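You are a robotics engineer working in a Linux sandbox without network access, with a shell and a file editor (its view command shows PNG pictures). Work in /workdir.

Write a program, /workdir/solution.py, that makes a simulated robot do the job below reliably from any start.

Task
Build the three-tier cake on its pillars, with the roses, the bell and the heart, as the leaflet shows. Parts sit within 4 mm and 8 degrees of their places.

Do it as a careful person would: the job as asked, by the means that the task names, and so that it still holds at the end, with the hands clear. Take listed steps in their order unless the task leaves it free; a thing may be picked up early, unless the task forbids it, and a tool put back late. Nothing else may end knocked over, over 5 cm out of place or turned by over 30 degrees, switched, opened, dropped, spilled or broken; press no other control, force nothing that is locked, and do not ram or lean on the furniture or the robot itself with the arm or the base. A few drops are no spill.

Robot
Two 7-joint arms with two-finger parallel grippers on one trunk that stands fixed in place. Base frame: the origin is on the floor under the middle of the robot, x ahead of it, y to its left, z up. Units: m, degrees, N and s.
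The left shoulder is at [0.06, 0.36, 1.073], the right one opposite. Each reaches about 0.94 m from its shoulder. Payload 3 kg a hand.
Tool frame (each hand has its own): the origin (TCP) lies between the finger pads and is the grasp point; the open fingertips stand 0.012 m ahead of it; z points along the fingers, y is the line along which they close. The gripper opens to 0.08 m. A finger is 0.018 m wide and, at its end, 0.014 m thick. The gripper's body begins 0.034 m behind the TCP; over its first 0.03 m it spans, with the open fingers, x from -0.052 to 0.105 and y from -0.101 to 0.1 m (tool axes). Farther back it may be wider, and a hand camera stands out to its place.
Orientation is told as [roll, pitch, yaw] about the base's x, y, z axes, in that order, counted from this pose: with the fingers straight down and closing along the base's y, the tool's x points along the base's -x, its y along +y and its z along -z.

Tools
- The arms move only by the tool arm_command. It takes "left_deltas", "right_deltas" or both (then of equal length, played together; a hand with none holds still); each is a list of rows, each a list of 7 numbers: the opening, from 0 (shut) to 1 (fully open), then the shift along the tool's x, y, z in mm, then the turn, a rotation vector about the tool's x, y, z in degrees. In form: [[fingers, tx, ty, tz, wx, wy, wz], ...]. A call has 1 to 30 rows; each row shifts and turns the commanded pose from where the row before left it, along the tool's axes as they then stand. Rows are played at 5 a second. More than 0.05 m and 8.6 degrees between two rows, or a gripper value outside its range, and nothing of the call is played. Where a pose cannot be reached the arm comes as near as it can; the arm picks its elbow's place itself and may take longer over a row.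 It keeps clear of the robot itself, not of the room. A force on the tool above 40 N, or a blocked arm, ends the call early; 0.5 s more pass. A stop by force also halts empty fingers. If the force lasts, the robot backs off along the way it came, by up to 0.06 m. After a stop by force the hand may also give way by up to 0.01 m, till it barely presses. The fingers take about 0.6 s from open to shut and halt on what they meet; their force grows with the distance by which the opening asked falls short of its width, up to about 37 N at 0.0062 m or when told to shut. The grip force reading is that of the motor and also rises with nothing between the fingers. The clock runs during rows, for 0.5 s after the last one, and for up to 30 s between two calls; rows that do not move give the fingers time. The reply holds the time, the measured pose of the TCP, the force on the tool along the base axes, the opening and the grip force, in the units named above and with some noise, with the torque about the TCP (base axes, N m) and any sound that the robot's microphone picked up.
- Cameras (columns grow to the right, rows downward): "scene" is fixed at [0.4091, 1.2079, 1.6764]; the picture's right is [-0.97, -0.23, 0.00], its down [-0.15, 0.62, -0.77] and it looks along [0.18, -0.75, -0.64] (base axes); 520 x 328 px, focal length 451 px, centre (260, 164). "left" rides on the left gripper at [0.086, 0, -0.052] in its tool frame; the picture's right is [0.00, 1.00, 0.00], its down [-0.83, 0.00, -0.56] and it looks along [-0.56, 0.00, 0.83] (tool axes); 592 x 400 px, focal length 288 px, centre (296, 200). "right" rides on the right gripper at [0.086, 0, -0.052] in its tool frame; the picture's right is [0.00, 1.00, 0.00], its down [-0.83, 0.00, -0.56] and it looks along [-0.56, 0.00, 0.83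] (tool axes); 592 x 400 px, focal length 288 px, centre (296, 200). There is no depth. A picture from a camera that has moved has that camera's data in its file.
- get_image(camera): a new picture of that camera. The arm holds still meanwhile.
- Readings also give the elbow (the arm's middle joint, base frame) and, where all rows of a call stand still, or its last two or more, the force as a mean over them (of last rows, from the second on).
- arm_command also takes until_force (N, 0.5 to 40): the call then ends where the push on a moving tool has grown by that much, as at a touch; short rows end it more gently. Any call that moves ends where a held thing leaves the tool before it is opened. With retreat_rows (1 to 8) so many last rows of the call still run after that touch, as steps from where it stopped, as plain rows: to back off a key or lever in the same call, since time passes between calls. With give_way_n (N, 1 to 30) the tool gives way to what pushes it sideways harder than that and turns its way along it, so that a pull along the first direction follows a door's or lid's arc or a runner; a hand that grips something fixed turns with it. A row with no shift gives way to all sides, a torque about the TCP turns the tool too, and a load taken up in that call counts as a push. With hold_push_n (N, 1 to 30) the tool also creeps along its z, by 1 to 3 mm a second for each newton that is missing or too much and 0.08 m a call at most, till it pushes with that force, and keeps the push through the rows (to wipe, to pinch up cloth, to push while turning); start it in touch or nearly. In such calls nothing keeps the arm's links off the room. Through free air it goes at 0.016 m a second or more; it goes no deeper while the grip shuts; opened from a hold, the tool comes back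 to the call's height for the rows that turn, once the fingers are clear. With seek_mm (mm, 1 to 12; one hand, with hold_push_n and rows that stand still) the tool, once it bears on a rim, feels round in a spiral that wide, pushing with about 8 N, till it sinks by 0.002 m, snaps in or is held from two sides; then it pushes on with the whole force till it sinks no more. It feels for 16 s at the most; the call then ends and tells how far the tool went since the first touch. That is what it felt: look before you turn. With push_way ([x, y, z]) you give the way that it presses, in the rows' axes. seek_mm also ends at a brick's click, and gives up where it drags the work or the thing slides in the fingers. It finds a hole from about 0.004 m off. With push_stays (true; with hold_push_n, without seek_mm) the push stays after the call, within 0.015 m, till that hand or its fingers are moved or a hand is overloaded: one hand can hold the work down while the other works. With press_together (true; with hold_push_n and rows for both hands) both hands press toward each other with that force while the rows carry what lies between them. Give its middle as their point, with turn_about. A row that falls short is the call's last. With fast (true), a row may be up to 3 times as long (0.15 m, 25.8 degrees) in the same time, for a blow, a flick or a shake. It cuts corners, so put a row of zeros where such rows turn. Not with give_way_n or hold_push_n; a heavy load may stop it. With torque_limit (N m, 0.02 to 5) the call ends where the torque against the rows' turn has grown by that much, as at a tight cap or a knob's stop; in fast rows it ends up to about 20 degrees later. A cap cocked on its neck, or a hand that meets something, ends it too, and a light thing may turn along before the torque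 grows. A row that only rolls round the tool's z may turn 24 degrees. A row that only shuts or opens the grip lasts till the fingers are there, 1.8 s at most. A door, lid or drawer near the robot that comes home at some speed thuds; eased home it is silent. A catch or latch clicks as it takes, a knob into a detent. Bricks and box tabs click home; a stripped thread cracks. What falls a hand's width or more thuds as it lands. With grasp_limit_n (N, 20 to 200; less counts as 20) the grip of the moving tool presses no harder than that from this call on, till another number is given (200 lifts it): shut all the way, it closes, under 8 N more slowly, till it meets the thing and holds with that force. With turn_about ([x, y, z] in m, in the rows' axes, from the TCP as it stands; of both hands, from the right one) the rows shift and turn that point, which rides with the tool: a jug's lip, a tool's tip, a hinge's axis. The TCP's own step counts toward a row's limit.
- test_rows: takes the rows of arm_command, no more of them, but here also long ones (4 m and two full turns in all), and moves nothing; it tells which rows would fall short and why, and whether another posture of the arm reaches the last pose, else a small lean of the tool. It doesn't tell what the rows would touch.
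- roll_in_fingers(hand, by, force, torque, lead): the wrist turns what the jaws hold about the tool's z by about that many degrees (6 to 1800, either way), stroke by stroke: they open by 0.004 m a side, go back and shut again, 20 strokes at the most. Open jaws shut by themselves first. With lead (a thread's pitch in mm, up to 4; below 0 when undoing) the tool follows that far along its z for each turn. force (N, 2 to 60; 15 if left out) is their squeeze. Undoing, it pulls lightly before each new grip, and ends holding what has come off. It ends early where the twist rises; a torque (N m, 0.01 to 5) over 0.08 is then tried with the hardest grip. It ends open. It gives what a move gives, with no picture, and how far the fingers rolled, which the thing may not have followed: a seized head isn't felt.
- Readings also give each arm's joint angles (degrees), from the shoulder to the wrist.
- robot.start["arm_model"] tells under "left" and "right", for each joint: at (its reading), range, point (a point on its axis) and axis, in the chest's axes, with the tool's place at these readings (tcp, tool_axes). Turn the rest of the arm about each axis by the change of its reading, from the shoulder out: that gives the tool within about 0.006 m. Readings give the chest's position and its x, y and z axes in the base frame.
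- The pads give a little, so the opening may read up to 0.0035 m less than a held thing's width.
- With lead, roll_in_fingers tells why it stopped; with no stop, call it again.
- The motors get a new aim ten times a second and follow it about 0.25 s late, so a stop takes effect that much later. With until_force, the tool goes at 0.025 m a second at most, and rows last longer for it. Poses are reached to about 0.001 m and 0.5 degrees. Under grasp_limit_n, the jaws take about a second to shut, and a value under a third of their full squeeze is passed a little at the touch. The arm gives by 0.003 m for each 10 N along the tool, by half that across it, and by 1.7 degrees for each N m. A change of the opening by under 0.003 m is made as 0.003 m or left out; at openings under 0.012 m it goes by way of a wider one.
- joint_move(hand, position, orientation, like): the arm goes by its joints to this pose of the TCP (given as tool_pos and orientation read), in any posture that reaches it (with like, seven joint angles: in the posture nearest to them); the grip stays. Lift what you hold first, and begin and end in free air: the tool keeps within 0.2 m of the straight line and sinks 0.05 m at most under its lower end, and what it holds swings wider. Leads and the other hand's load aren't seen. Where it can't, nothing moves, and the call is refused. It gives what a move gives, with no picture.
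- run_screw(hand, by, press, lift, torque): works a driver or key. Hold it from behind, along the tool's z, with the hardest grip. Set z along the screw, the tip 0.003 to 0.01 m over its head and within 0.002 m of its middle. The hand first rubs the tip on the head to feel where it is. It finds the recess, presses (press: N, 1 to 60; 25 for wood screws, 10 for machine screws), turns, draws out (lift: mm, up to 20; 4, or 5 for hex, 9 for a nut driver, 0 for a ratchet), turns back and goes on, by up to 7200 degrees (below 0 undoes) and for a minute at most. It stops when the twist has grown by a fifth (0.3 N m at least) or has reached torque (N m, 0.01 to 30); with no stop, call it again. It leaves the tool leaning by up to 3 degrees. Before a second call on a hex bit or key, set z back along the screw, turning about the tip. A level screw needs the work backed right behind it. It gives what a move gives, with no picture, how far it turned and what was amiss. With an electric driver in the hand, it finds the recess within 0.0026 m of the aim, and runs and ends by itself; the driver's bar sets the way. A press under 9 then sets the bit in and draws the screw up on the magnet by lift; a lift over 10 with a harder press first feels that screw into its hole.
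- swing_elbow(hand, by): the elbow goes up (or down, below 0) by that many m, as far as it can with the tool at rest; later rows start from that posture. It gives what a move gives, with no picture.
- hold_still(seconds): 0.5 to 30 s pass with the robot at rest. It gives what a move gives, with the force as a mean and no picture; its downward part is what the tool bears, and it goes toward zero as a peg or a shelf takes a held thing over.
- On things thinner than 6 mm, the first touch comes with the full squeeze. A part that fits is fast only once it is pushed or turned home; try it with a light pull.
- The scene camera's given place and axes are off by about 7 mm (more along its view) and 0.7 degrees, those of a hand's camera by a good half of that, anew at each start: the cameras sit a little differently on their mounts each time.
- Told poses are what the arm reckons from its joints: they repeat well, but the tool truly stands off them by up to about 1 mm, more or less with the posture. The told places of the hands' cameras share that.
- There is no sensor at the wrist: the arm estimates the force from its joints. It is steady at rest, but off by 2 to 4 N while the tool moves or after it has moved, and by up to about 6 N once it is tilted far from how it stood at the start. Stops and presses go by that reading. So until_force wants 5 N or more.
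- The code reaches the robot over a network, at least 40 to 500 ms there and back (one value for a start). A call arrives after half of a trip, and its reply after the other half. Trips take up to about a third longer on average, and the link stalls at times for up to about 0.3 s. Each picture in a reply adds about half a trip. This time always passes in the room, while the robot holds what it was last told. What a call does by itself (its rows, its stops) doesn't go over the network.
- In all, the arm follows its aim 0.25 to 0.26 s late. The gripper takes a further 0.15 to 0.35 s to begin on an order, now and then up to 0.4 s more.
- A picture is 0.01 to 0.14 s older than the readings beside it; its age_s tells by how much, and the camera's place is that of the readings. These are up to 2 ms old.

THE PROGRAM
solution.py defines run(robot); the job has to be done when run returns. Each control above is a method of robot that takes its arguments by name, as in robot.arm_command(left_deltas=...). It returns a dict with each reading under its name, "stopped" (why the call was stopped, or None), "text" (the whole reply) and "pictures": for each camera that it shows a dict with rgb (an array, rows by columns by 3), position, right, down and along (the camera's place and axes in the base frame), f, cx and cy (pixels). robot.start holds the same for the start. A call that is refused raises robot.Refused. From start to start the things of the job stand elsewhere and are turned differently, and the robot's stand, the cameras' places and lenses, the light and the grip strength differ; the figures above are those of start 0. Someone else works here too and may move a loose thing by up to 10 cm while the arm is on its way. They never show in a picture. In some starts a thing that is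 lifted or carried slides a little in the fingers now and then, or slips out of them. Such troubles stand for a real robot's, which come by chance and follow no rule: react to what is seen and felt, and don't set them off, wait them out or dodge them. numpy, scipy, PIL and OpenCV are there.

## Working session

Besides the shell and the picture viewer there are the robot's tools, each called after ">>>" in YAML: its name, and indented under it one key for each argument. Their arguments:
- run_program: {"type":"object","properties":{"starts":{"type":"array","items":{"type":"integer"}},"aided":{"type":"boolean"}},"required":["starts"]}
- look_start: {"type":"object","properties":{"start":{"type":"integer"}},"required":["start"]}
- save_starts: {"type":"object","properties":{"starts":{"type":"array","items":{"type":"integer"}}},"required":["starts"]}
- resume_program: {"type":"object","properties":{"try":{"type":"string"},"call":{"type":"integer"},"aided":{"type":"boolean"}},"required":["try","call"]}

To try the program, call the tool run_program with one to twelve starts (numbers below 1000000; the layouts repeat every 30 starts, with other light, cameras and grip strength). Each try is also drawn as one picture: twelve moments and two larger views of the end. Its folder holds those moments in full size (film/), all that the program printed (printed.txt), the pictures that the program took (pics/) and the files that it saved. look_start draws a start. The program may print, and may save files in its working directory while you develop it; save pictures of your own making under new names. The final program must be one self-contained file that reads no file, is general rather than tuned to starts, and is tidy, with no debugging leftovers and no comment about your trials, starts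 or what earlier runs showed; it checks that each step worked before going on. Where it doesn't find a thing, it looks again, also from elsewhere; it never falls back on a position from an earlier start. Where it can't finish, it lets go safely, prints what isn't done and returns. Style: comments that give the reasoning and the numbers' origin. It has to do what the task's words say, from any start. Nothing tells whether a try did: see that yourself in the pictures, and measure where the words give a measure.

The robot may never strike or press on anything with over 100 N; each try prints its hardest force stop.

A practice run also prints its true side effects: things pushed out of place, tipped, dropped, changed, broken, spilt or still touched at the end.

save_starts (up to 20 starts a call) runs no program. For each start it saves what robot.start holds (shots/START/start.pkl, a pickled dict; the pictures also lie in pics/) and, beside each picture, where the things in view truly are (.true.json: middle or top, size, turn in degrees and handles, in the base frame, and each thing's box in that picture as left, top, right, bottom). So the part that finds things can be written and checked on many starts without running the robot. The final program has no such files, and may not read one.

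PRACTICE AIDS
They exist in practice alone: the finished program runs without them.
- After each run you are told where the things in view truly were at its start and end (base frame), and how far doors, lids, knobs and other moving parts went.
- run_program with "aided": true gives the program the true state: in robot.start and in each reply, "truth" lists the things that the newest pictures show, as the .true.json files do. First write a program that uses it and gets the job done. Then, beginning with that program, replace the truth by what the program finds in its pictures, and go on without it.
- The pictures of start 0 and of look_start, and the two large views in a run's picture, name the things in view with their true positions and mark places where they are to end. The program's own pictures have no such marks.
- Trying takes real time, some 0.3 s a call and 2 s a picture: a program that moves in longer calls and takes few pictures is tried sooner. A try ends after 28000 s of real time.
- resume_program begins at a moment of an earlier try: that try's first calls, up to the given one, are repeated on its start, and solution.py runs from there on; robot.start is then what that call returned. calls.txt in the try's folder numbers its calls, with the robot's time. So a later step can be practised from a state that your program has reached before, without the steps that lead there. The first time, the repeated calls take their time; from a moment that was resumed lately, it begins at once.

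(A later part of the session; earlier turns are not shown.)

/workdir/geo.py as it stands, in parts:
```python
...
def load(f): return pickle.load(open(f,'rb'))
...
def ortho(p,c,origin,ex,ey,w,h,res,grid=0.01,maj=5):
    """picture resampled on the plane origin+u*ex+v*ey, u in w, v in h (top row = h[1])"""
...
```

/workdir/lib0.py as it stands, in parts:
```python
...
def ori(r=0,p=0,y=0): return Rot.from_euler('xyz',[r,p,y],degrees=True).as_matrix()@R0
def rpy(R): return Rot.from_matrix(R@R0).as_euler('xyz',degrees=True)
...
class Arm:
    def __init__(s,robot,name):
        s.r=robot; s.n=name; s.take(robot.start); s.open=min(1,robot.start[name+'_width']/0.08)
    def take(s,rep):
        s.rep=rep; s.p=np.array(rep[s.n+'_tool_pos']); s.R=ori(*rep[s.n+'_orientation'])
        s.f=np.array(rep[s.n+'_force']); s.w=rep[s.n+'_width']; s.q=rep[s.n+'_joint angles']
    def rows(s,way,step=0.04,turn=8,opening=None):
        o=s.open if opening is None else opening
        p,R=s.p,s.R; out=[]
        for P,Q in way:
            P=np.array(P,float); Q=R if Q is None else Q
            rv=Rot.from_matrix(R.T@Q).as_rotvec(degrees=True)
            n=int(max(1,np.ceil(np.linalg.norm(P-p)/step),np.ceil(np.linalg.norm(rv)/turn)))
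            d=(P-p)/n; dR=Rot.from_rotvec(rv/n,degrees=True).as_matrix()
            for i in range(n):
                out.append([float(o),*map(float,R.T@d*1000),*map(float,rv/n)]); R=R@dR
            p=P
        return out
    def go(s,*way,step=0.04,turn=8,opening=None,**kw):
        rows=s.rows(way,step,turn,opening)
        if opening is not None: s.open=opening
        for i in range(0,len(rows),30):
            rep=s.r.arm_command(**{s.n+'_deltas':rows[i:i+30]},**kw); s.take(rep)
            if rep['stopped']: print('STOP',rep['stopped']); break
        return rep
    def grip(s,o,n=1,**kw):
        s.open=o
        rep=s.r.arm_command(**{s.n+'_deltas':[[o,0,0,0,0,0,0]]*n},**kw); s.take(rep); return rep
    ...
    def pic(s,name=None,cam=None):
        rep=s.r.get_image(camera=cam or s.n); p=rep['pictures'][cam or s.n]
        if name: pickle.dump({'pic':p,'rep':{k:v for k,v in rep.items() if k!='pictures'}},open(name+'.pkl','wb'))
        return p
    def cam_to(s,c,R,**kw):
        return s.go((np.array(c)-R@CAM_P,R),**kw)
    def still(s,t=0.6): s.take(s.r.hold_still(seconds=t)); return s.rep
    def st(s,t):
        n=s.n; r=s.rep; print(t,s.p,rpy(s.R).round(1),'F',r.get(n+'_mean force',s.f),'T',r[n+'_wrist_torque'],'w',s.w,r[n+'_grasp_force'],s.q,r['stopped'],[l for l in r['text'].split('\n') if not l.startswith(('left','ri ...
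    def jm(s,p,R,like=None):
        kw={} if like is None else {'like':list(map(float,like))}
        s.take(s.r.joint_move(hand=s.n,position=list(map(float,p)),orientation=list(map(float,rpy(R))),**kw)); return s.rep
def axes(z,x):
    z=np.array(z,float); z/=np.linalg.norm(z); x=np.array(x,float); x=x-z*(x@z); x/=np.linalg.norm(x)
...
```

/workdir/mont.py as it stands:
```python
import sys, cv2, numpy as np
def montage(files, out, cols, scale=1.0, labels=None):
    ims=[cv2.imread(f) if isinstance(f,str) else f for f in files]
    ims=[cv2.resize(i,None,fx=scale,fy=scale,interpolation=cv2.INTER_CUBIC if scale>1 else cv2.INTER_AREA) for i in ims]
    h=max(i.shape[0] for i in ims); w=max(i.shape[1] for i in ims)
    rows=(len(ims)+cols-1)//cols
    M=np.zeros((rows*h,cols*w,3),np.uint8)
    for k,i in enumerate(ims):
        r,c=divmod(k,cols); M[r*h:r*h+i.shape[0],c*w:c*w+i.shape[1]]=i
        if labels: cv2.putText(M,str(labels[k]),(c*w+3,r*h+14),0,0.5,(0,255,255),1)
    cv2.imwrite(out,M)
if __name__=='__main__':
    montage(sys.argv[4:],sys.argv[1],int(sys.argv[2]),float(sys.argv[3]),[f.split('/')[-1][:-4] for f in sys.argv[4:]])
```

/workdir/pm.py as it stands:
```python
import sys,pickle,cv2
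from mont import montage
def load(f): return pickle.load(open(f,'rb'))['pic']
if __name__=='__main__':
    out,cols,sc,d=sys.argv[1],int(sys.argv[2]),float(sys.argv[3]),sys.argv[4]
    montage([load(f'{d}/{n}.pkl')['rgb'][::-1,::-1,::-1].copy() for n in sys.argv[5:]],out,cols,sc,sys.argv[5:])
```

>>> run_program:
  starts: [0]

```text
start 0: the program ran to its end; ended at 57 s after 33 calls; force stops 0; side effects: none; picture: runs/006_start0/film.png
truly, at the start (base frame, m): bottom cake tier middle [0.716, 0.183, 0.773], turned -87.0 degrees; middle cake tier middle [0.647, 0.536, 0.794], turned -89.0 degrees; top cake tier middle [0.783, 0.438, 0.792], turned -89.0 degrees; large sugar rose middle [0.603, -0.013, 0.766], turned -89.0 degrees; small sugar rose middle [0.66, -0.011, 0.764], turned -89.0 degrees; short pillar middle [0.776, -0.008, 0.78], turned -89.0 degrees; long pillar middle [0.836, -0.007, 0.789], turned -89.0 degrees; large sugar rose middle [0.604, -0.075, 0.766], turned -89.0 degrees; small sugar rose middle [0.661, -0.073, 0.764], turned -89.0 degrees; short pillar middle [0.777, -0.07, 0.78], turned -89.0 degrees; long pillar middle [0.837, -0.069, 0.789], turned -89.0 degrees; large sugar rose middle [0.605, -0.137, 0.766], turned -89.0 degrees; small sugar rose middle [0.662, -0.135, 0.764], turned -89.0 degrees; short pillar middle [0.778, -0.132, 0.78], turned -89.0 degrees; long pillar middle [0.838, -0.131, 0.789], turned -89.0 degrees; large sugar rose middle [0.607, -0.199, 0.766], turned -89.0 degrees
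truly, at the end (base frame, m): bottom cake tier middle [0.716, 0.183, 0.773], turned -87.0 degrees; middle cake tier middle [0.649, 0.535, 0.794], turned -90.0 degrees; top cake tier middle [0.783, 0.438, 0.792], turned -89.0 degrees; large sugar rose middle [0.584, -0.009, 0.766], turned -93.0 degrees; small sugar rose middle [0.64, -0.01, 0.764], turned -93.0 degrees; short pillar middle [0.757, -0.016, 0.78], turned -92.0 degrees; long pillar middle [0.817, -0.019, 0.789], turned -93.0 degrees; large sugar rose middle [0.58, -0.071, 0.766], turned -93.0 degrees; small sugar rose middle [0.638, -0.073, 0.764], turned -93.0 degrees; short pillar middle [0.754, -0.078, 0.78], turned -91.0 degrees; long pillar middle [0.814, -0.081, 0.789], turned -92.0 degrees; large sugar rose middle [0.577, -0.133, 0.765], turned -101.0 degrees; small sugar rose middle [0.635, -0.136, 0.764], turned -93.0 degrees; short pillar middle [0.751, -0.14, 0.78], turned -92.0 degrees; long pillar middle [0.809, -0.144, 0.79], turned -93.0 degrees; large sugar rose middle [0.575, -0.195, 0.766], turned -93.0 degrees
0.2] F [-2.36, 2.52, 1.92] T [-0.31, 0.0, -0.1] w 0.0799 0.1 [33.6, 2.9, -13.4, 128.4, 74.1, 54.7, -119.9] None []
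L [0.5504 0.06   0.9997] [ 0.   0.  90.1] F [0.34, 0.15, 0.21] T [0.08, 0.06, 0.13] w 0.0237 0.1 [-40.8, 40.8, 82.7, 115.2, -44.9, 66.6, -208.7] None []
L [0.5494 0.0633 1.0006] [ 0.   0.3 74.9] F [-1.07, -0.35, -0.05] T [0.11, -0.13, 0.04] w 0.0237 0.1 [-33.9, 98.6, 111.7, 112.0, -89.9, 113.0, -208.7] None []
over foam [ 0.6312 -0.1053  0.8   ] [-0.1 -0.1  0.3] F [-1.55, 1.78, 2.36] T [-0.11, 0.0, 0.03] w 0.0481 0.0 [17.8, 36.5, 6.3, 109.5, -6.8, 34.2, 28.2] None []
STOP stopped in row 1 (right hand): the force on the tool changed by as much as was asked; the commanded pose now lies on the row's line, as far along as the tool got
touch [ 0.632  -0.1045  0.7721] [ 0.   0.  -0.2] F [-1.8  3.1 -0.9] T [-0.25, -0.1, -0.1] w 0.0481 0.1 [18.3, 40.2, 5.7, 108.2, -7.1, 31.9, 28.9] stopped in row 1 (right hand): the force on the tool changed by as much as was asked; the commanded pose now lies on the row's line, as far along as the tool got ["stopped in row 1 (right hand): the force on the tool changed by as much as was asked; the commanded pose now lies on the row's line, as far along as the tool got"]
touch [ 0.632  -0.1045  0.772 ] [-0.1 -0.1 -0.2] F [-1.89, 3.06, -0.76] T [-0.24, -0.1, -0.09] w 0.0481 0.0 [18.4, 40.2, 5.7, 108.2, -7.1, 31.9, 28.9] None []
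drag [ 0.6057 -0.1047  0.772 ] [ 0.  -0.1 -7.3] F [4.9 2.1 6.8] T [0.0, 0.23, 0.39] w 0.0477 0.0 [20.6, 37.2, 4.3, 114.0, -5.5, 28.9, 36.1] None []
drag [ 0.6057 -0.1049  0.772 ] [ 0.   0.  -7.4] F [5.23, 2.36, 6.82] T [-0.35, 0.17, 0.21] w 0.0477 0.0 [20.5, 37.2, 4.3, 113.9, -5.5, 29.0, 36.1] None []
L [0.7007 0.4197 0.8997] [   0.2   45.  -179.9] F [-1.4  1.8 -1.7] T [-0.14, -0.13, -0.19] w 0.0 28.7 [-83.3, 82.5, 79.2, 122.7, -127.3, 45.5, -122.0] None []
STOP stopped in row 3 (left hand): the force on the tool changed by as much as was asked; the commanded pose now lies on the row's line, as far along as the tool got
L [0.7086 0.4235 0.8068] [ -0.3  44.9 179.8] F [-0.78, 2.07, -0.38] T [-0.18, -0.15, -0.19] w 0.0 28.6 [-76.4, 82.1, 67.7, 114.7, -137.3, 37.2, -113.1] None []
STOP stopped in row 3 (left hand): the force on the tool changed by as much as was asked; the commanded pose now lies on the row's line, as far along as the tool got
L [0.7103 0.4239 0.8053] [ -0.5  44.7 179.8] F [-0.52, 0.66, 1.05] T [-0.03, -0.08, -0.06] w 0.0 28.2 [-75.9, 81.8, 67.4, 114.2, -137.0, 37.0, -112.9] None []
```

```bash
cd /workdir; python3 pm.py v/a.png 2 1.6 runs/006_start0 f0 f1 f2 p0; head -3 runs/006_start0/printed.txt
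```

```text
L [0.5494 0.1299 0.9996] [  0.2   0.3 -90.2] F [0.1 1.4 0.4] T [-0.12, 0.08, 0.06] w 0.0237 0.0 [10.7, 3.7, 14.7, 125.3, -1.7, 51.1, -63.7] None []
R [ 0.5501 -0.059   1.0423] [ -0.3 -56.1  90.2] F [-2.36, 2.52, 1.92] T [-0.31, 0.0, -0.1] w 0.0799 0.1 [33.6, 2.9, -13.4, 128.4, 74.1, 54.7, -119.9] None []
L [0.5504 0.06   0.9997] [ 0.   0.  90.1] F [0.34, 0.15, 0.21] T [0.08, 0.06, 0.13] w 0.0237 0.1 [-40.8, 40.8, 82.7, 115.2, -44.9, 66.6, -208.7] None []
```

View /workdir/v/a.png

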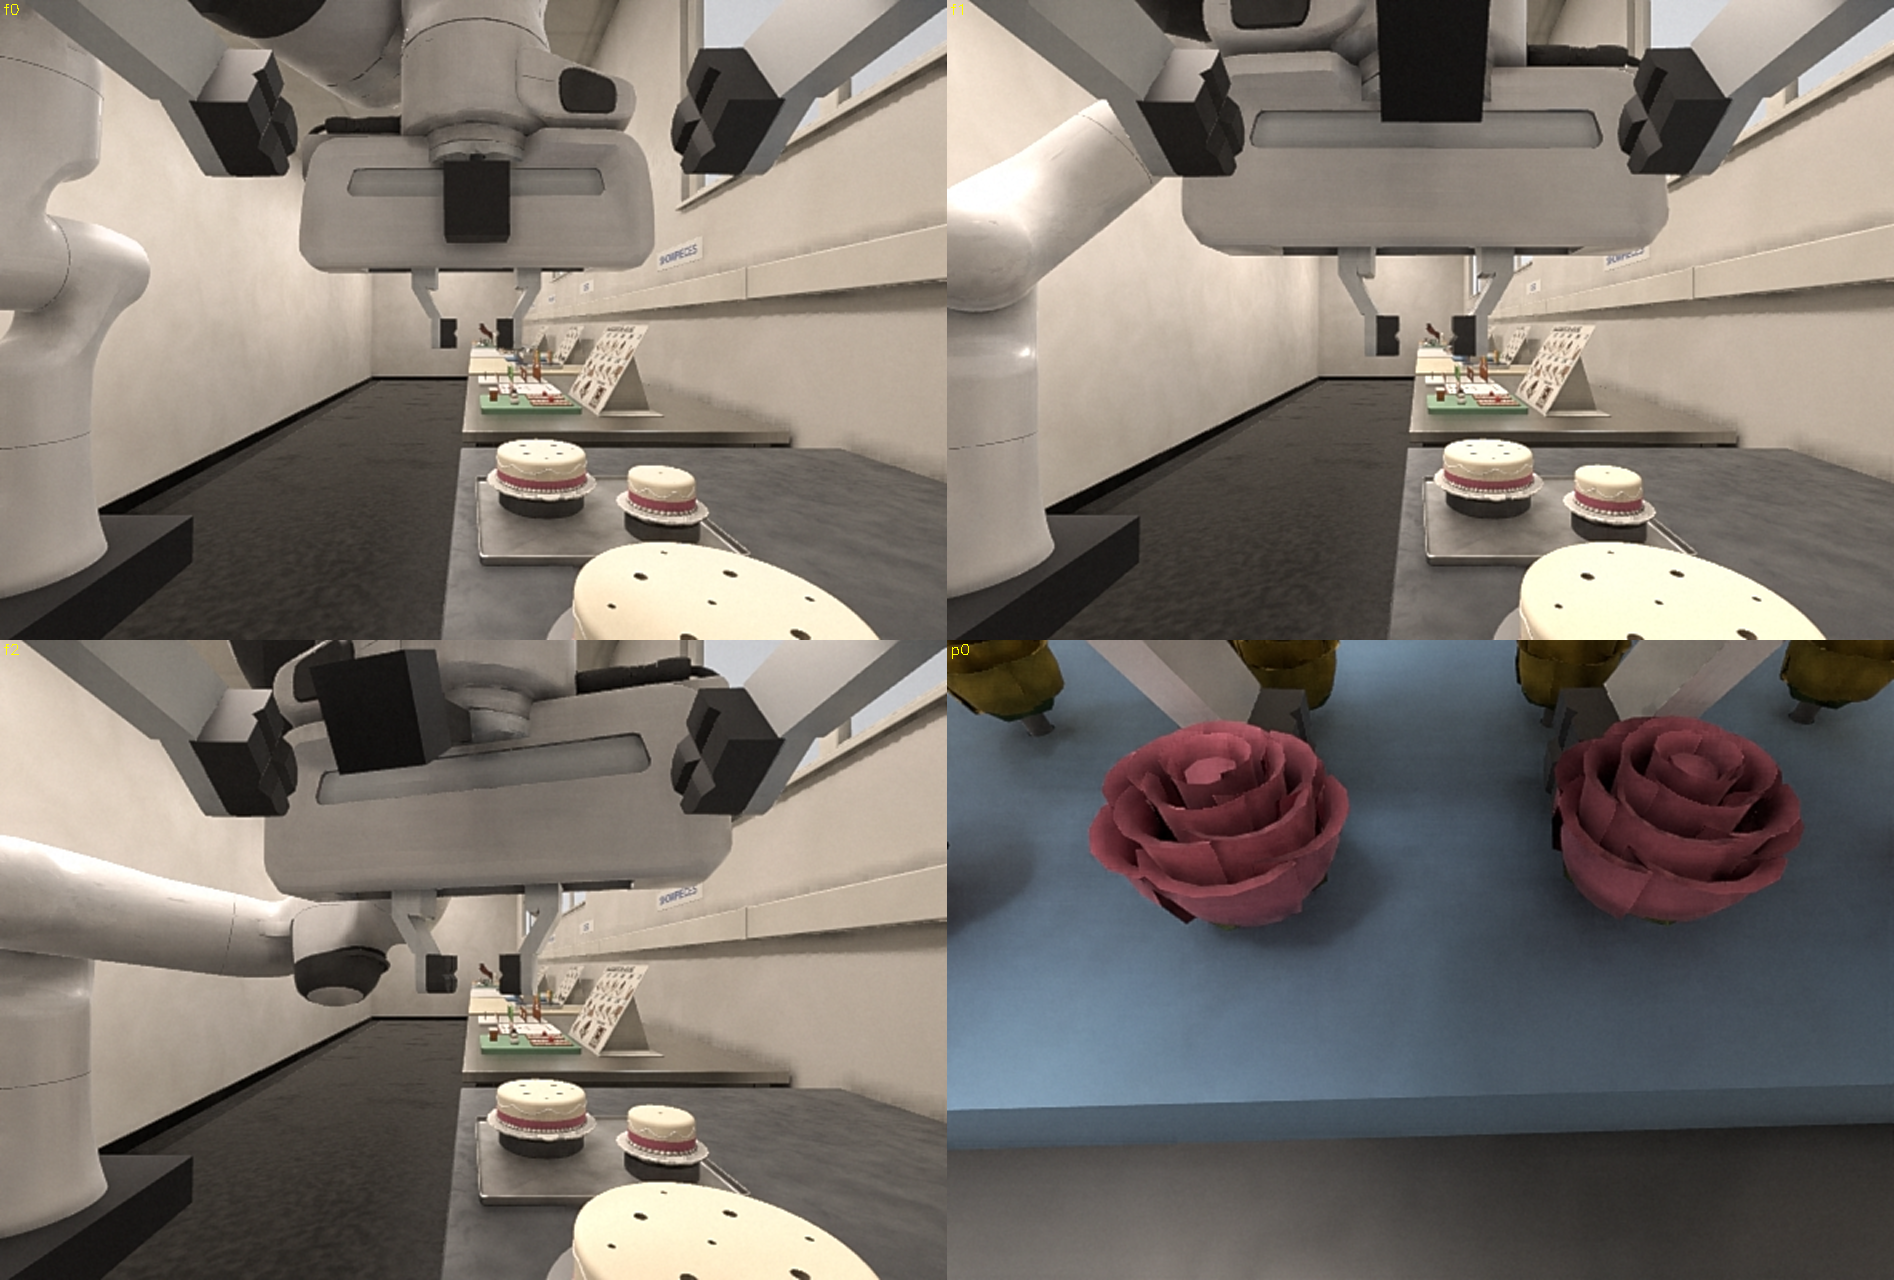

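```bash
cd /workdir; cat > t2.py <<'E'
from geo import *
from mont import montage
d='runs/006_start0/'
D=load(d+'f1.pkl'); p=D['pic']; t=np.array(D['rep']['left_tool_pos'])
a=ortho(p,np.zeros(6),t+[0,-0.007,0],[1,0,0],[0,0,1],(-0.05,0.05),(-0.02,0.05),0.00012,0.002)
q=load('runs/004_start0/r5.pkl')['pic']['rgb'][::-1,::-1,::-1]
b=cv2.resize(np.clip(q[20:120,400:520]*2.0,0,255).astype(np.uint8),None,fx=6,fy=6,interpolation=cv2.INTER_CUBIC)
montage([a,b],'v/a.png',2)
E
python3 t2.py
```

```text
Traceback (most recent call last):
  File "/workdir/t2.py", line 4, in <module>
    D=load(d+'f1.pkl'); p=D['pic']; t=np.array(D['rep']['left_tool_pos'])
                                               ~~~~~~~~^^^^^^^^^^^^^^^^^
KeyError: 'left_tool_pos'
```

View /workdir/v/a.png

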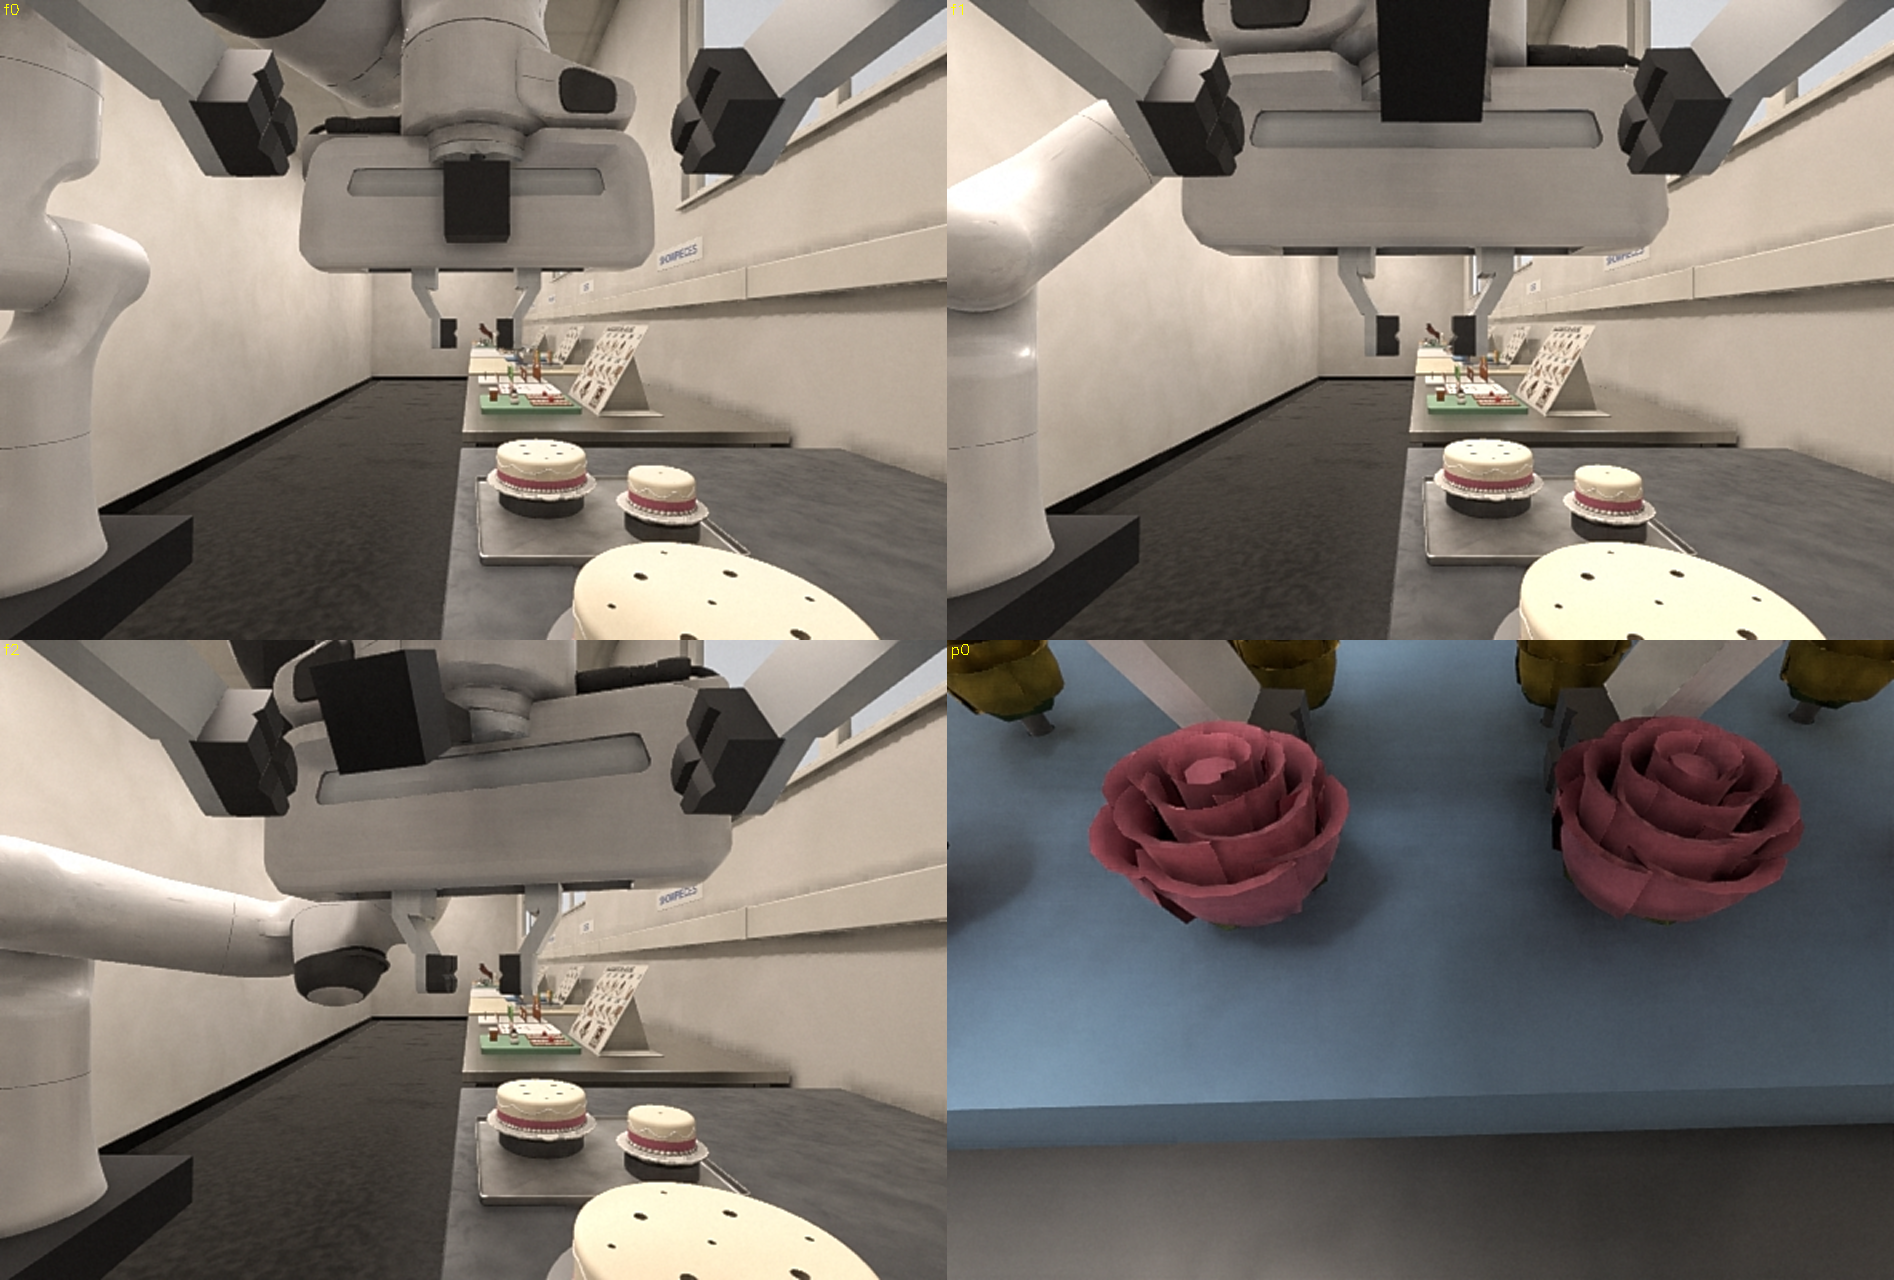

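```bash
cd /workdir; python3 -c "
from geo import *
print(load('runs/006_start0/f1.pkl')['rep'])"; sed -i "s/t=np.array(D\['rep'\]\['left_tool_pos'\])/t=np.array([0.5504,0.06,0.9997])/" t2.py; python3 t2.py && echo ok
```

```text
{'stopped': None, 'text': 'taken', 'taken': ''}
ok
```

View /workdir/v/a.png

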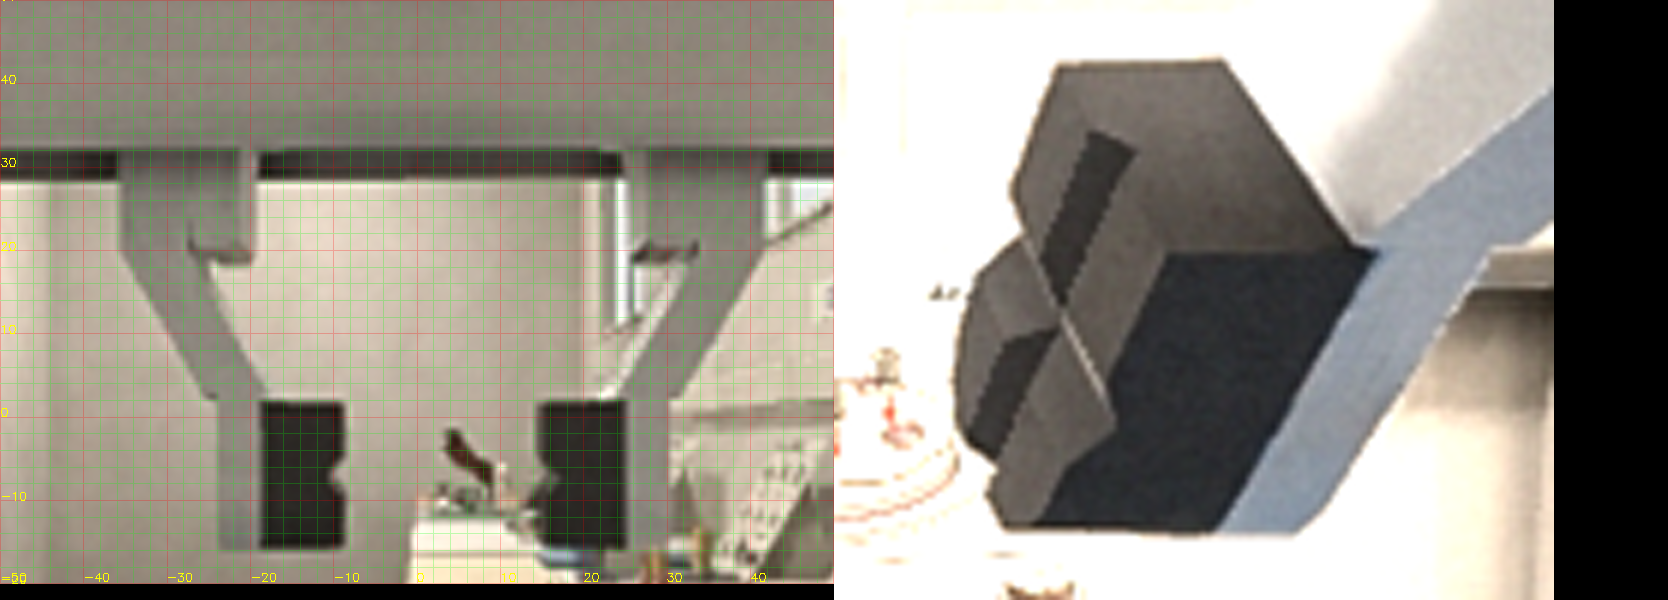

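```bash
cd /workdir; cat > main.py <<'E'
def run(robot):
    L=Arm(robot,'left')
    def cmd(rows,**kw):
        L.take(robot.arm_command(left_deltas=rows,**kw))
    def show(t): print(t,((L.p-P0)*1000).round(1),rpy(L.R).round(1),L.rep['clock'],L.f)
    for P0 in (np.array([0.70,0.2,0.87]),np.array([0.83,0.2,0.87])):
        L.go((P0,ori())); show('go')
        for k in range(3): L.still(0.5); show('still')
        for d in ([1,0,0],[1,0,0],[-0.5,0,0],[-0.5,0,0],[-0.5,0,0],[-0.5,0,0],[0,0.5,0],[0,0.5,0],[0,0.5,0],[0,-0.5,0],[0,-0.5,0],[0,-0.5,0]):
            cmd([[1,-d[0],d[1],-d[2],0,0,0]]); show(d)
        for k in range(8):
            cmd([[1,0,0,3,0,0,0]]); show('down3')
        cmd([[1,0,0,-24,0,0,0]]); show('up')
        cmd([[1,0,0,3,0,0,0]]*8,until_force=6); show('down')
        cmd([[1,0,0,0,0,0,0]]*5); show('zero')
        cmd([[1,0,0,-24,0,0,0]]); show('up')
        for k in range(4): L.go((P0,ori())); show('fb')
E
cat lib0.py main.py > solution.py
```

```text
(no output)
```

>>> run_program:
  starts: [1]

```text
start 1: the program ran to its end; ended at 58 s after 64 calls; force stops 0; side effects: none; picture: runs/007_start1/film.png
truly, at the start (base frame, m): bottom cake tier middle [0.738, 0.193, 0.773], turned -99.0 degrees; middle cake tier middle [0.708, 0.578, 0.794], turned -79.0 degrees; top cake tier middle [0.859, 0.504, 0.792], turned -79.0 degrees; large sugar rose middle [0.588, -0.058, 0.766], turned -81.0 degrees; small sugar rose middle [0.644, -0.048, 0.764], turned -81.0 degrees; short pillar middle [0.759, -0.03, 0.78], turned -81.0 degrees; long pillar middle [0.818, -0.021, 0.789], turned -81.0 degrees; large sugar rose middle [0.597, -0.119, 0.766], turned -81.0 degrees; small sugar rose middle [0.654, -0.109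, 0.764], turned -81.0 degrees; short pillar middle [0.768, -0.091, 0.78], turned -81.0 degrees; long pillar middle [0.828, -0.082, 0.789], turned -81.0 degrees; large sugar rose middle [0.607, -0.18, 0.766], turned -81.0 degrees; small sugar rose middle [0.663, -0.171, 0.764], turned -81.0 degrees; short pillar middle [0.778, -0.153, 0.78], turned -81.0 degrees; long pillar middle [0.837, -0.143, 0.789], turned -81.0 degrees; large sugar rose middle [0.617, -0.241, 0.766], turned -81.0 degrees
truly, at the end (base frame, m): bottom cake tier middle [0.738, 0.193, 0.773], turned -99.0 degrees; middle cake tier middle [0.708, 0.578, 0.794], turned -79.0 degrees; top cake tier middle [0.859, 0.504, 0.792], turned -79.0 degrees; large sugar rose middle [0.588, -0.058, 0.766], turned -81.0 degrees; small sugar rose middle [0.644, -0.048, 0.764], turned -81.0 degrees; short pillar middle [0.759, -0.03, 0.78], turned -81.0 degrees; long pillar middle [0.818, -0.021, 0.789], turned -81.0 degrees; large sugar rose middle [0.597, -0.119, 0.766], turned -81.0 degrees; small sugar rose middle [0.654, -0.109, 0.764], turned -81.0 degrees; short pillar middle [0.768, -0.091, 0.78], turned -81.0 degrees; long pillar middle [0.828, -0.082, 0.789], turned -81.0 degrees; large sugar rose middle [0.607, -0.18, 0.766], turned -81.0 degrees; small sugar rose middle [0.663, -0.171, 0.764], turned -81.0 degrees; short pillar middle [0.778, -0.153, 0.78], turned -81.0 degrees; long pillar middle [0.837, -0.143, 0.789], turned -81.0 degrees; large sugar rose middle [0.617, -0.241, 0.766], turned -81.0 degrees
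1  0.  -0.2] 21.4 [-0.3 -0.2 -2.3]
down [  0.1   0.4 -24.2] [ 0.1  0.  -0.2] 23.6 [-0.8  0.1 -0.3]
zero [  0.2   0.4 -23.9] [ 0.1  0.  -0.2] 25.2 [-0.7  0.1 -0.4]
up [ 0.1  0.5 -0.1] [ 0.1  0.  -0.2] 26.0 [-1.3 -0.8 -1.7]
fb [ 0.  -0.5  0.4] [ 0.1 -0.1  0.3] 26.7 [-0.5 -0.2 -0.2]
fb [ 0.  -0.7 -0.1] [-0.2  0.1 -0.1] 27.5 [-2.1  1.3 -2.1]
fb [ 0.5  0.9 -0.2] [-0.2  0.1 -0.1] 28.3 [-0.4 -0.5 -0.8]
fb [ 0.1 -0.3  0.6] [ 0.3 -0.2 -0.1] 29.1 [-1.7  0.2 -1.2]
go [0.3 1.  0.3] [-0.3  0.1  0.4] 30.4 [-1.  -0.3  0.3]
still [-0.3  0.9 -0.4] [-0.3 -0.1  0.4] 31.5 [-1.   0.8  0.3]
still [-0.3  0.9 -0.3] [-0.3 -0.1  0.4] 32.5 [-0.9  0.7  0.2]
still [-0.3  0.9 -0.4] [-0.3 -0.1  0.4] 33.6 [-0.9  0.7  0.2]
[1, 0, 0] [ 0.9  0.4 -0.1] [-0.3 -0.1  0.4] 34.4 [-1.1  0.8 -1.3]
[1, 0, 0] [ 1.3  1.2 -0.1] [-0.3 -0.1  0.4] 35.1 [-0.4  1.2 -1.3]
[-0.5, 0, 0] [ 1.3  1.2 -0.1] [-0.3 -0.1  0.4] 35.9 [-0.5  1.2 -1.4]
[-0.5, 0, 0] [ 1.3  1.2 -0.1] [-0.3 -0.1  0.4] 36.7 [-0.5  1.2 -1.3]
[-0.5, 0, 0] [-0.2  0.7 -0.3] [-0.3 -0.1  0.4] 37.5 [-1.5 -0.2 -2. ]
[-0.5, 0, 0] [-0.1  0.7 -0.2] [-0.3 -0.1  0.4] 38.2 [-1.4 -0.2 -2. ]
[0, 0.5, 0] [-0.1  0.7 -0.2] [-0.3 -0.1  0.4] 39.0 [-1.5 -0.2 -2.1]
[0, 0.5, 0] [-0.5  2.2 -0.1] [-0.3 -0.1  0.4] 39.8 [-1.3  0.  -1.3]
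[0, 0.5, 0] [-0.5  2.2 -0.2] [-0.3 -0.1  0.4] 40.6 [-1.2  0.  -1.4]
[0, -0.5, 0] [-0.5  2.1 -0.2] [-0.3 -0.1  0.4] 41.3 [-1.3  0.  -1.4]
[0, -0.5, 0] [-0.5  2.2 -0.2] [-0.3 -0.1  0.4] 42.1 [-1.3  0.  -1.4]
[0, -0.5, 0] [-0.2  0.8 -0.4] [-0.3 -0.1  0.4] 42.9 [-0.5 -1.4 -0.6]
down3 [-0.1  0.8 -3.6] [-0.3 -0.1  0.4] 43.7 [-1.9  1.   0.3]
down3 [ 0.4  0.7 -6.8] [-0.3 -0.1  0.4] 44.5 [-2.2 -0.4  0. ]
down3 [-0.7  0.9 -9.7] [-0.3  0.   0.4] 45.3 [-0.1 -0.1  0. ]
down3 [ -0.4   0.8 -12.4] [-0.3 -0.1  0.4] 46.0 [-1.2 -0.2 -0.4]
down3 [ -0.6   0.8 -15.9] [-0.3  0.   0.4] 46.8 [0.2 0.6 0.8]
down3 [ -0.6   0.5 -18.8] [-0.3  0.   0.4] 47.6 [-1.   0.1 -1.2]
down3 [ -0.7   0.7 -21.6] [-0.3 -0.1  0.4] 48.4 [-0.8 -0.5  0.8]
down3 [ -0.6   0.9 -24.6] [-0.3 -0.1  0.4] 49.1 [-0.6 -0.7 -0.4]
up [-0.7  0.9 -0.9] [-0.1  0.1  0.4] 50.0 [-0.8  0.3 -0.9]
down [ -0.2   0.5 -24.8] [-0.1  0.   0.4] 52.2 [-0.7  0.  -0.4]
zero [ -0.2   0.5 -24.8] [-0.1  0.   0.4] 53.8 [-0.8  0.  -0.4]
up [-0.6  0.7 -0.6] [-0.1  0.   0.4] 54.8 [-0.8 -0.7 -0.7]
fb [0.2 0.4 0.1] [-0.1  0.1 -0.1] 55.5 [-0.6 -1.1 -1.8]
fb [-0.4 -0.5  0. ] [-0.1  0.1 -0.1] 56.3 [-0.3 -1.  -1.3]
fb [0.2 0.3 0.1] [ 0.3 -0.2 -0.1] 57.1 [-0.6  0.2 -1.5]
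fb [0.2 0.1 0.3] [-0.1  0.1 -0.1] 57.9 [-1.4 -0.3  0.1]
```

```bash
cd /workdir; cat runs/007*/printed.txt
```

```text
go [0.2 0.4 1.6] [ 0.1  0.1 -0.2] 2.0 [-0.3 -1.1 -0.2]
still [0.  0.6 0.3] [ 0.1  0.  -0.2] 3.0 [-1.7 -0.6  0.3]
still [0.1 0.6 0.3] [ 0.1  0.  -0.2] 4.1 [-1.8 -0.6  0.3]
still [0.1 0.6 0.3] [ 0.1  0.  -0.2] 5.2 [-1.7 -0.5  0.3]
[1, 0, 0] [0.8 0.  0.4] [ 0.1  0.  -0.2] 5.9 [-1.5 -0.2 -0.4]
[1, 0, 0] [2.3 0.6 0.3] [ 0.1  0.  -0.2] 6.7 [-0.2 -0.7 -1.3]
[-0.5, 0, 0] [2.3 0.6 0.4] [ 0.1  0.  -0.2] 7.5 [-0.2 -0.6 -1.3]
[-0.5, 0, 0] [ 0.6 -0.1  0.3] [ 0.1  0.  -0.2] 8.3 [-1.  -0.4 -0.8]
[-0.5, 0, 0] [0.9 0.1 0.4] [ 0.1  0.  -0.2] 9.0 [-0.8 -0.5 -0.8]
[-0.5, 0, 0] [0.8 0.  0.4] [ 0.1  0.  -0.2] 9.8 [-0.9 -0.4 -0.8]
[0, 0.5, 0] [0.  0.7 0.3] [ 0.1  0.  -0.2] 10.6 [ 0.6 -0.7 -0.2]
[0, 0.5, 0] [0.7 1.5 0.5] [ 0.1  0.  -0.2] 11.3 [ 0.1 -0.8 -0.4]
[0, 0.5, 0] [0.6 1.4 0.4] [ 0.1  0.  -0.2] 12.1 [ 0.1 -0.8 -0.4]
[0, -0.5, 0] [0.6 1.4 0.4] [ 0.1  0.  -0.2] 12.9 [ 0.1 -0.8 -0.5]
[0, -0.5, 0] [0.  0.6 0.5] [ 0.1  0.  -0.2] 13.7 [-0.8  0.  -0.8]
[0, -0.5, 0] [0.1 0.6 0.6] [ 0.1  0.  -0.2] 14.5 [-0.8  0.  -0.9]
down3 [-0.2  0.6 -2.8] [ 0.1  0.  -0.2] 15.3 [-0.3  0.1 -0.8]
down3 [ 0.4  0.5 -5.7] [ 0.1 -0.1 -0.2] 16.1 [-1.2 -1.1 -0.5]
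down3 [ 0.2  0.4 -8.6] [ 0.1  0.  -0.2] 16.8 [-1.6  0.4  0. ]
down3 [  0.1   0.4 -11.7] [ 0.1  0.  -0.2] 17.6 [-1.2  0.2 -0.4]
down3 [  0.3   0.2 -14.8] [ 0.1  0.  -0.2] 18.4 [-1.  -0.5 -0.6]
down3 [  0.5   0.2 -18. ] [ 0.1  0.  -0.2] 19.1 [-1.1 -0.9 -0.5]
down3 [  0.5   0.1 -20.3] [ 0.1  0.  -0.2] 19.9 [-1.1 -1.  -2.5]
down3 [  0.3   0.1 -23.5] [ 0.1  0.  -0.2] 20.7 [-1.2 -0.1 -1.5]
up [0.2 0.5 0.2] [ 0.1  0.  -0.2] 21.4 [-0.3 -0.2 -2.3]
down [  0.1   0.4 -24.2] [ 0.1  0.  -0.2] 23.6 [-0.8  0.1 -0.3]
zero [  0.2   0.4 -23.9] [ 0.1  0.  -0.2] 25.2 [-0.7  0.1 -0.4]
up [ 0.1  0.5 -0.1] [ 0.1  0.  -0.2] 26.0 [-1.3 -0.8 -1.7]
fb [ 0.  -0.5  0.4] [ 0.1 -0.1  0.3] 26.7 [-0.5 -0.2 -0.2]
fb [ 0.  -0.7 -0.1] [-0.2  0.1 -0.1] 27.5 [-2.1  1.3 -2.1]
fb [ 0.5  0.9 -0.2] [-0.2  0.1 -0.1] 28.3 [-0.4 -0.5 -0.8]
fb [ 0.1 -0.3  0.6] [ 0.3 -0.2 -0.1] 29.1 [-1.7  0.2 -1.2]
go [0.3 1.  0.3] [-0.3  0.1  0.4] 30.4 [-1.  -0.3  0.3]
still [-0.3  0.9 -0.4] [-0.3 -0.1  0.4] 31.5 [-1.   0.8  0.3]
still [-0.3  0.9 -0.3] [-0.3 -0.1  0.4] 32.5 [-0.9  0.7  0.2]
still [-0.3  0.9 -0.4] [-0.3 -0.1  0.4] 33.6 [-0.9  0.7  0.2]
[1, 0, 0] [ 0.9  0.4 -0.1] [-0.3 -0.1  0.4] 34.4 [-1.1  0.8 -1.3]
[1, 0, 0] [ 1.3  1.2 -0.1] [-0.3 -0.1  0.4] 35.1 [-0.4  1.2 -1.3]
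[-0.5, 0, 0] [ 1.3  1.2 -0.1] [-0.3 -0.1  0.4] 35.9 [-0.5  1.2 -1.4]
[-0.5, 0, 0] [ 1.3  1.2 -0.1] [-0.3 -0.1  0.4] 36.7 [-0.5  1.2 -1.3]
[-0.5, 0, 0] [-0.2  0.7 -0.3] [-0.3 -0.1  0.4] 37.5 [-1.5 -0.2 -2. ]
[-0.5, 0, 0] [-0.1  0.7 -0.2] [-0.3 -0.1  0.4] 38.2 [-1.4 -0.2 -2. ]
[0, 0.5, 0] [-0.1  0.7 -0.2] [-0.3 -0.1  0.4] 39.0 [-1.5 -0.2 -2.1]
[0, 0.5, 0] [-0.5  2.2 -0.1] [-0.3 -0.1  0.4] 39.8 [-1.3  0.  -1.3]
[0, 0.5, 0] [-0.5  2.2 -0.2] [-0.3 -0.1  0.4] 40.6 [-1.2  0.  -1.4]
[0, -0.5, 0] [-0.5  2.1 -0.2] [-0.3 -0.1  0.4] 41.3 [-1.3  0.  -1.4]
[0, -0.5, 0] [-0.5  2.2 -0.2] [-0.3 -0.1  0.4] 42.1 [-1.3  0.  -1.4]
[0, -0.5, 0] [-0.2  0.8 -0.4] [-0.3 -0.1  0.4] 42.9 [-0.5 -1.4 -0.6]
down3 [-0.1  0.8 -3.6] [-0.3 -0.1  0.4] 43.7 [-1.9  1.   0.3]
down3 [ 0.4  0.7 -6.8] [-0.3 -0.1  0.4] 44.5 [-2.2 -0.4  0. ]
down3 [-0.7  0.9 -9.7] [-0.3  0.   0.4] 45.3 [-0.1 -0.1  0. ]
down3 [ -0.4   0.8 -12.4] [-0.3 -0.1  0.4] 46.0 [-1.2 -0.2 -0.4]
down3 [ -0.6   0.8 -15.9] [-0.3  0.   0.4] 46.8 [0.2 0.6 0.8]
down3 [ -0.6   0.5 -18.8] [-0.3  0.   0.4] 47.6 [-1.   0.1 -1.2]
down3 [ -0.7   0.7 -21.6] [-0.3 -0.1  0.4] 48.4 [-0.8 -0.5  0.8]
down3 [ -0.6   0.9 -24.6] [-0.3 -0.1  0.4] 49.1 [-0.6 -0.7 -0.4]
up [-0.7  0.9 -0.9] [-0.1  0.1  0.4] 50.0 [-0.8  0.3 -0.9]
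down [ -0.2   0.5 -24.8] [-0.1  0.   0.4] 52.2 [-0.7  0.  -0.4]
zero [ -0.2   0.5 -24.8] [-0.1  0.   0.4] 53.8 [-0.8  0.  -0.4]
up [-0.6  0.7 -0.6] [-0.1  0.   0.4] 54.8 [-0.8 -0.7 -0.7]
fb [0.2 0.4 0.1] [-0.1  0.1 -0.1] 55.5 [-0.6 -1.1 -1.8]
fb [-0.4 -0.5  0. ] [-0.1  0.1 -0.1] 56.3 [-0.3 -1.  -1.3]
fb [0.2 0.3 0.1] [ 0.3 -0.2 -0.1] 57.1 [-0.6  0.2 -1.5]
fb [0.2 0.1 0.3] [-0.1  0.1 -0.1] 57.9 [-1.4 -0.3  0.1]
```

```bash
cd /workdir; python3 - <<'E'
s=open('lib0.py').read()
s=s.replace("s.r=robot; s.n=name; s.take(robot.start);","s.r=robot; s.n=name; s.take(robot.start); s.cp,s.cR=s.p,s.R;")
s=s.replace("p,R=s.p,s.R; out=[]","p,R=s.cp,s.cR; out=[]")
s=s.replace("""            if rep['stopped']: print('STOP',rep['stopped']); break
""","""            if rep['stopped']: print('STOP',rep['stopped'][:90]); s.cp,s.cR=s.p,s.R; break
        else:
            s.cp=np.array(way[-1][0],float); s.cR=way[-1][1]
""")
s=s.replace("**kw)); return s.rep\ndef axes","**kw)); s.cp,s.cR=np.array(p,float),R; return s.rep\ndef axes")
open('lib0.py','w').write(s)
E
cat > main.py <<'E'
def run(robot):
    L=Arm(robot,'left'); R=Arm(robot,'right')
    for i,(c,o) in enumerate([([0.60,0.05,0.98],(0,0,40)),([0.55,0.10,0.90],(0,-25,20)),([0.62,0.0,0.9],(0,-25,60))]):
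        if i==0: L.go(([0.5,0.45,1.05],ori()))
        R.cam_to(c,ori(*o)); R.still(); R.pic(f'c{i}')
    R.go(([0.6,-0.15,1.0],ori()))
    O=Rot.from_euler('z',-90,degrees=True).as_matrix()@ori(0,-56,0)
    L.cam_to([0.60,0.03,0.93],O); L.still(); L.st('L')
    for n,x,y,z,op in [('rose',0.604,-0.075,0.777,0.6),('small',0.661,-0.073,0.776,0.5),('bell',0.719,-0.041,0.776,0.5),('heart',0.721,-0.165,0.80,0.4),('short',0.777,-0.070,0.800,0.5),('long',0.839,-0.193,0.815,0.5)]:
        Y=ori(0,0,91) if n=='heart' else ori(0,0,1)
        R.go(([x,-0.2,0.95],Y),([x,y,0.87],Y),opening=op); R.go(([x,y,z],Y),until_force=8); R.st(n); R.pic(n+'0')
        R.grip(0,1,grasp_limit_n=20); R.st(n); R.pic(n+'1')
        R.go(([x,y,z+0.06],Y),step=0.01); R.still(); R.st(n); R.pic(n+'2')
        R.go(([x,-0.2,0.93],Y),([0.6,-0.11,0.96],ori(0,0,90))); R.still(); R.st(n); R.pic(n+'3'); L.pic(n+'4')
        R.go(([x,-0.2,0.93],Y),([x,y,z+0.06],Y)); R.go(([x,y,z],Y),until_force=6,step=0.005); R.still(); R.st(n)
        R.grip(op); R.go(([x,y,0.88],Y))
E
cat lib0.py main.py > solution.py
```

```text
(no output)
```

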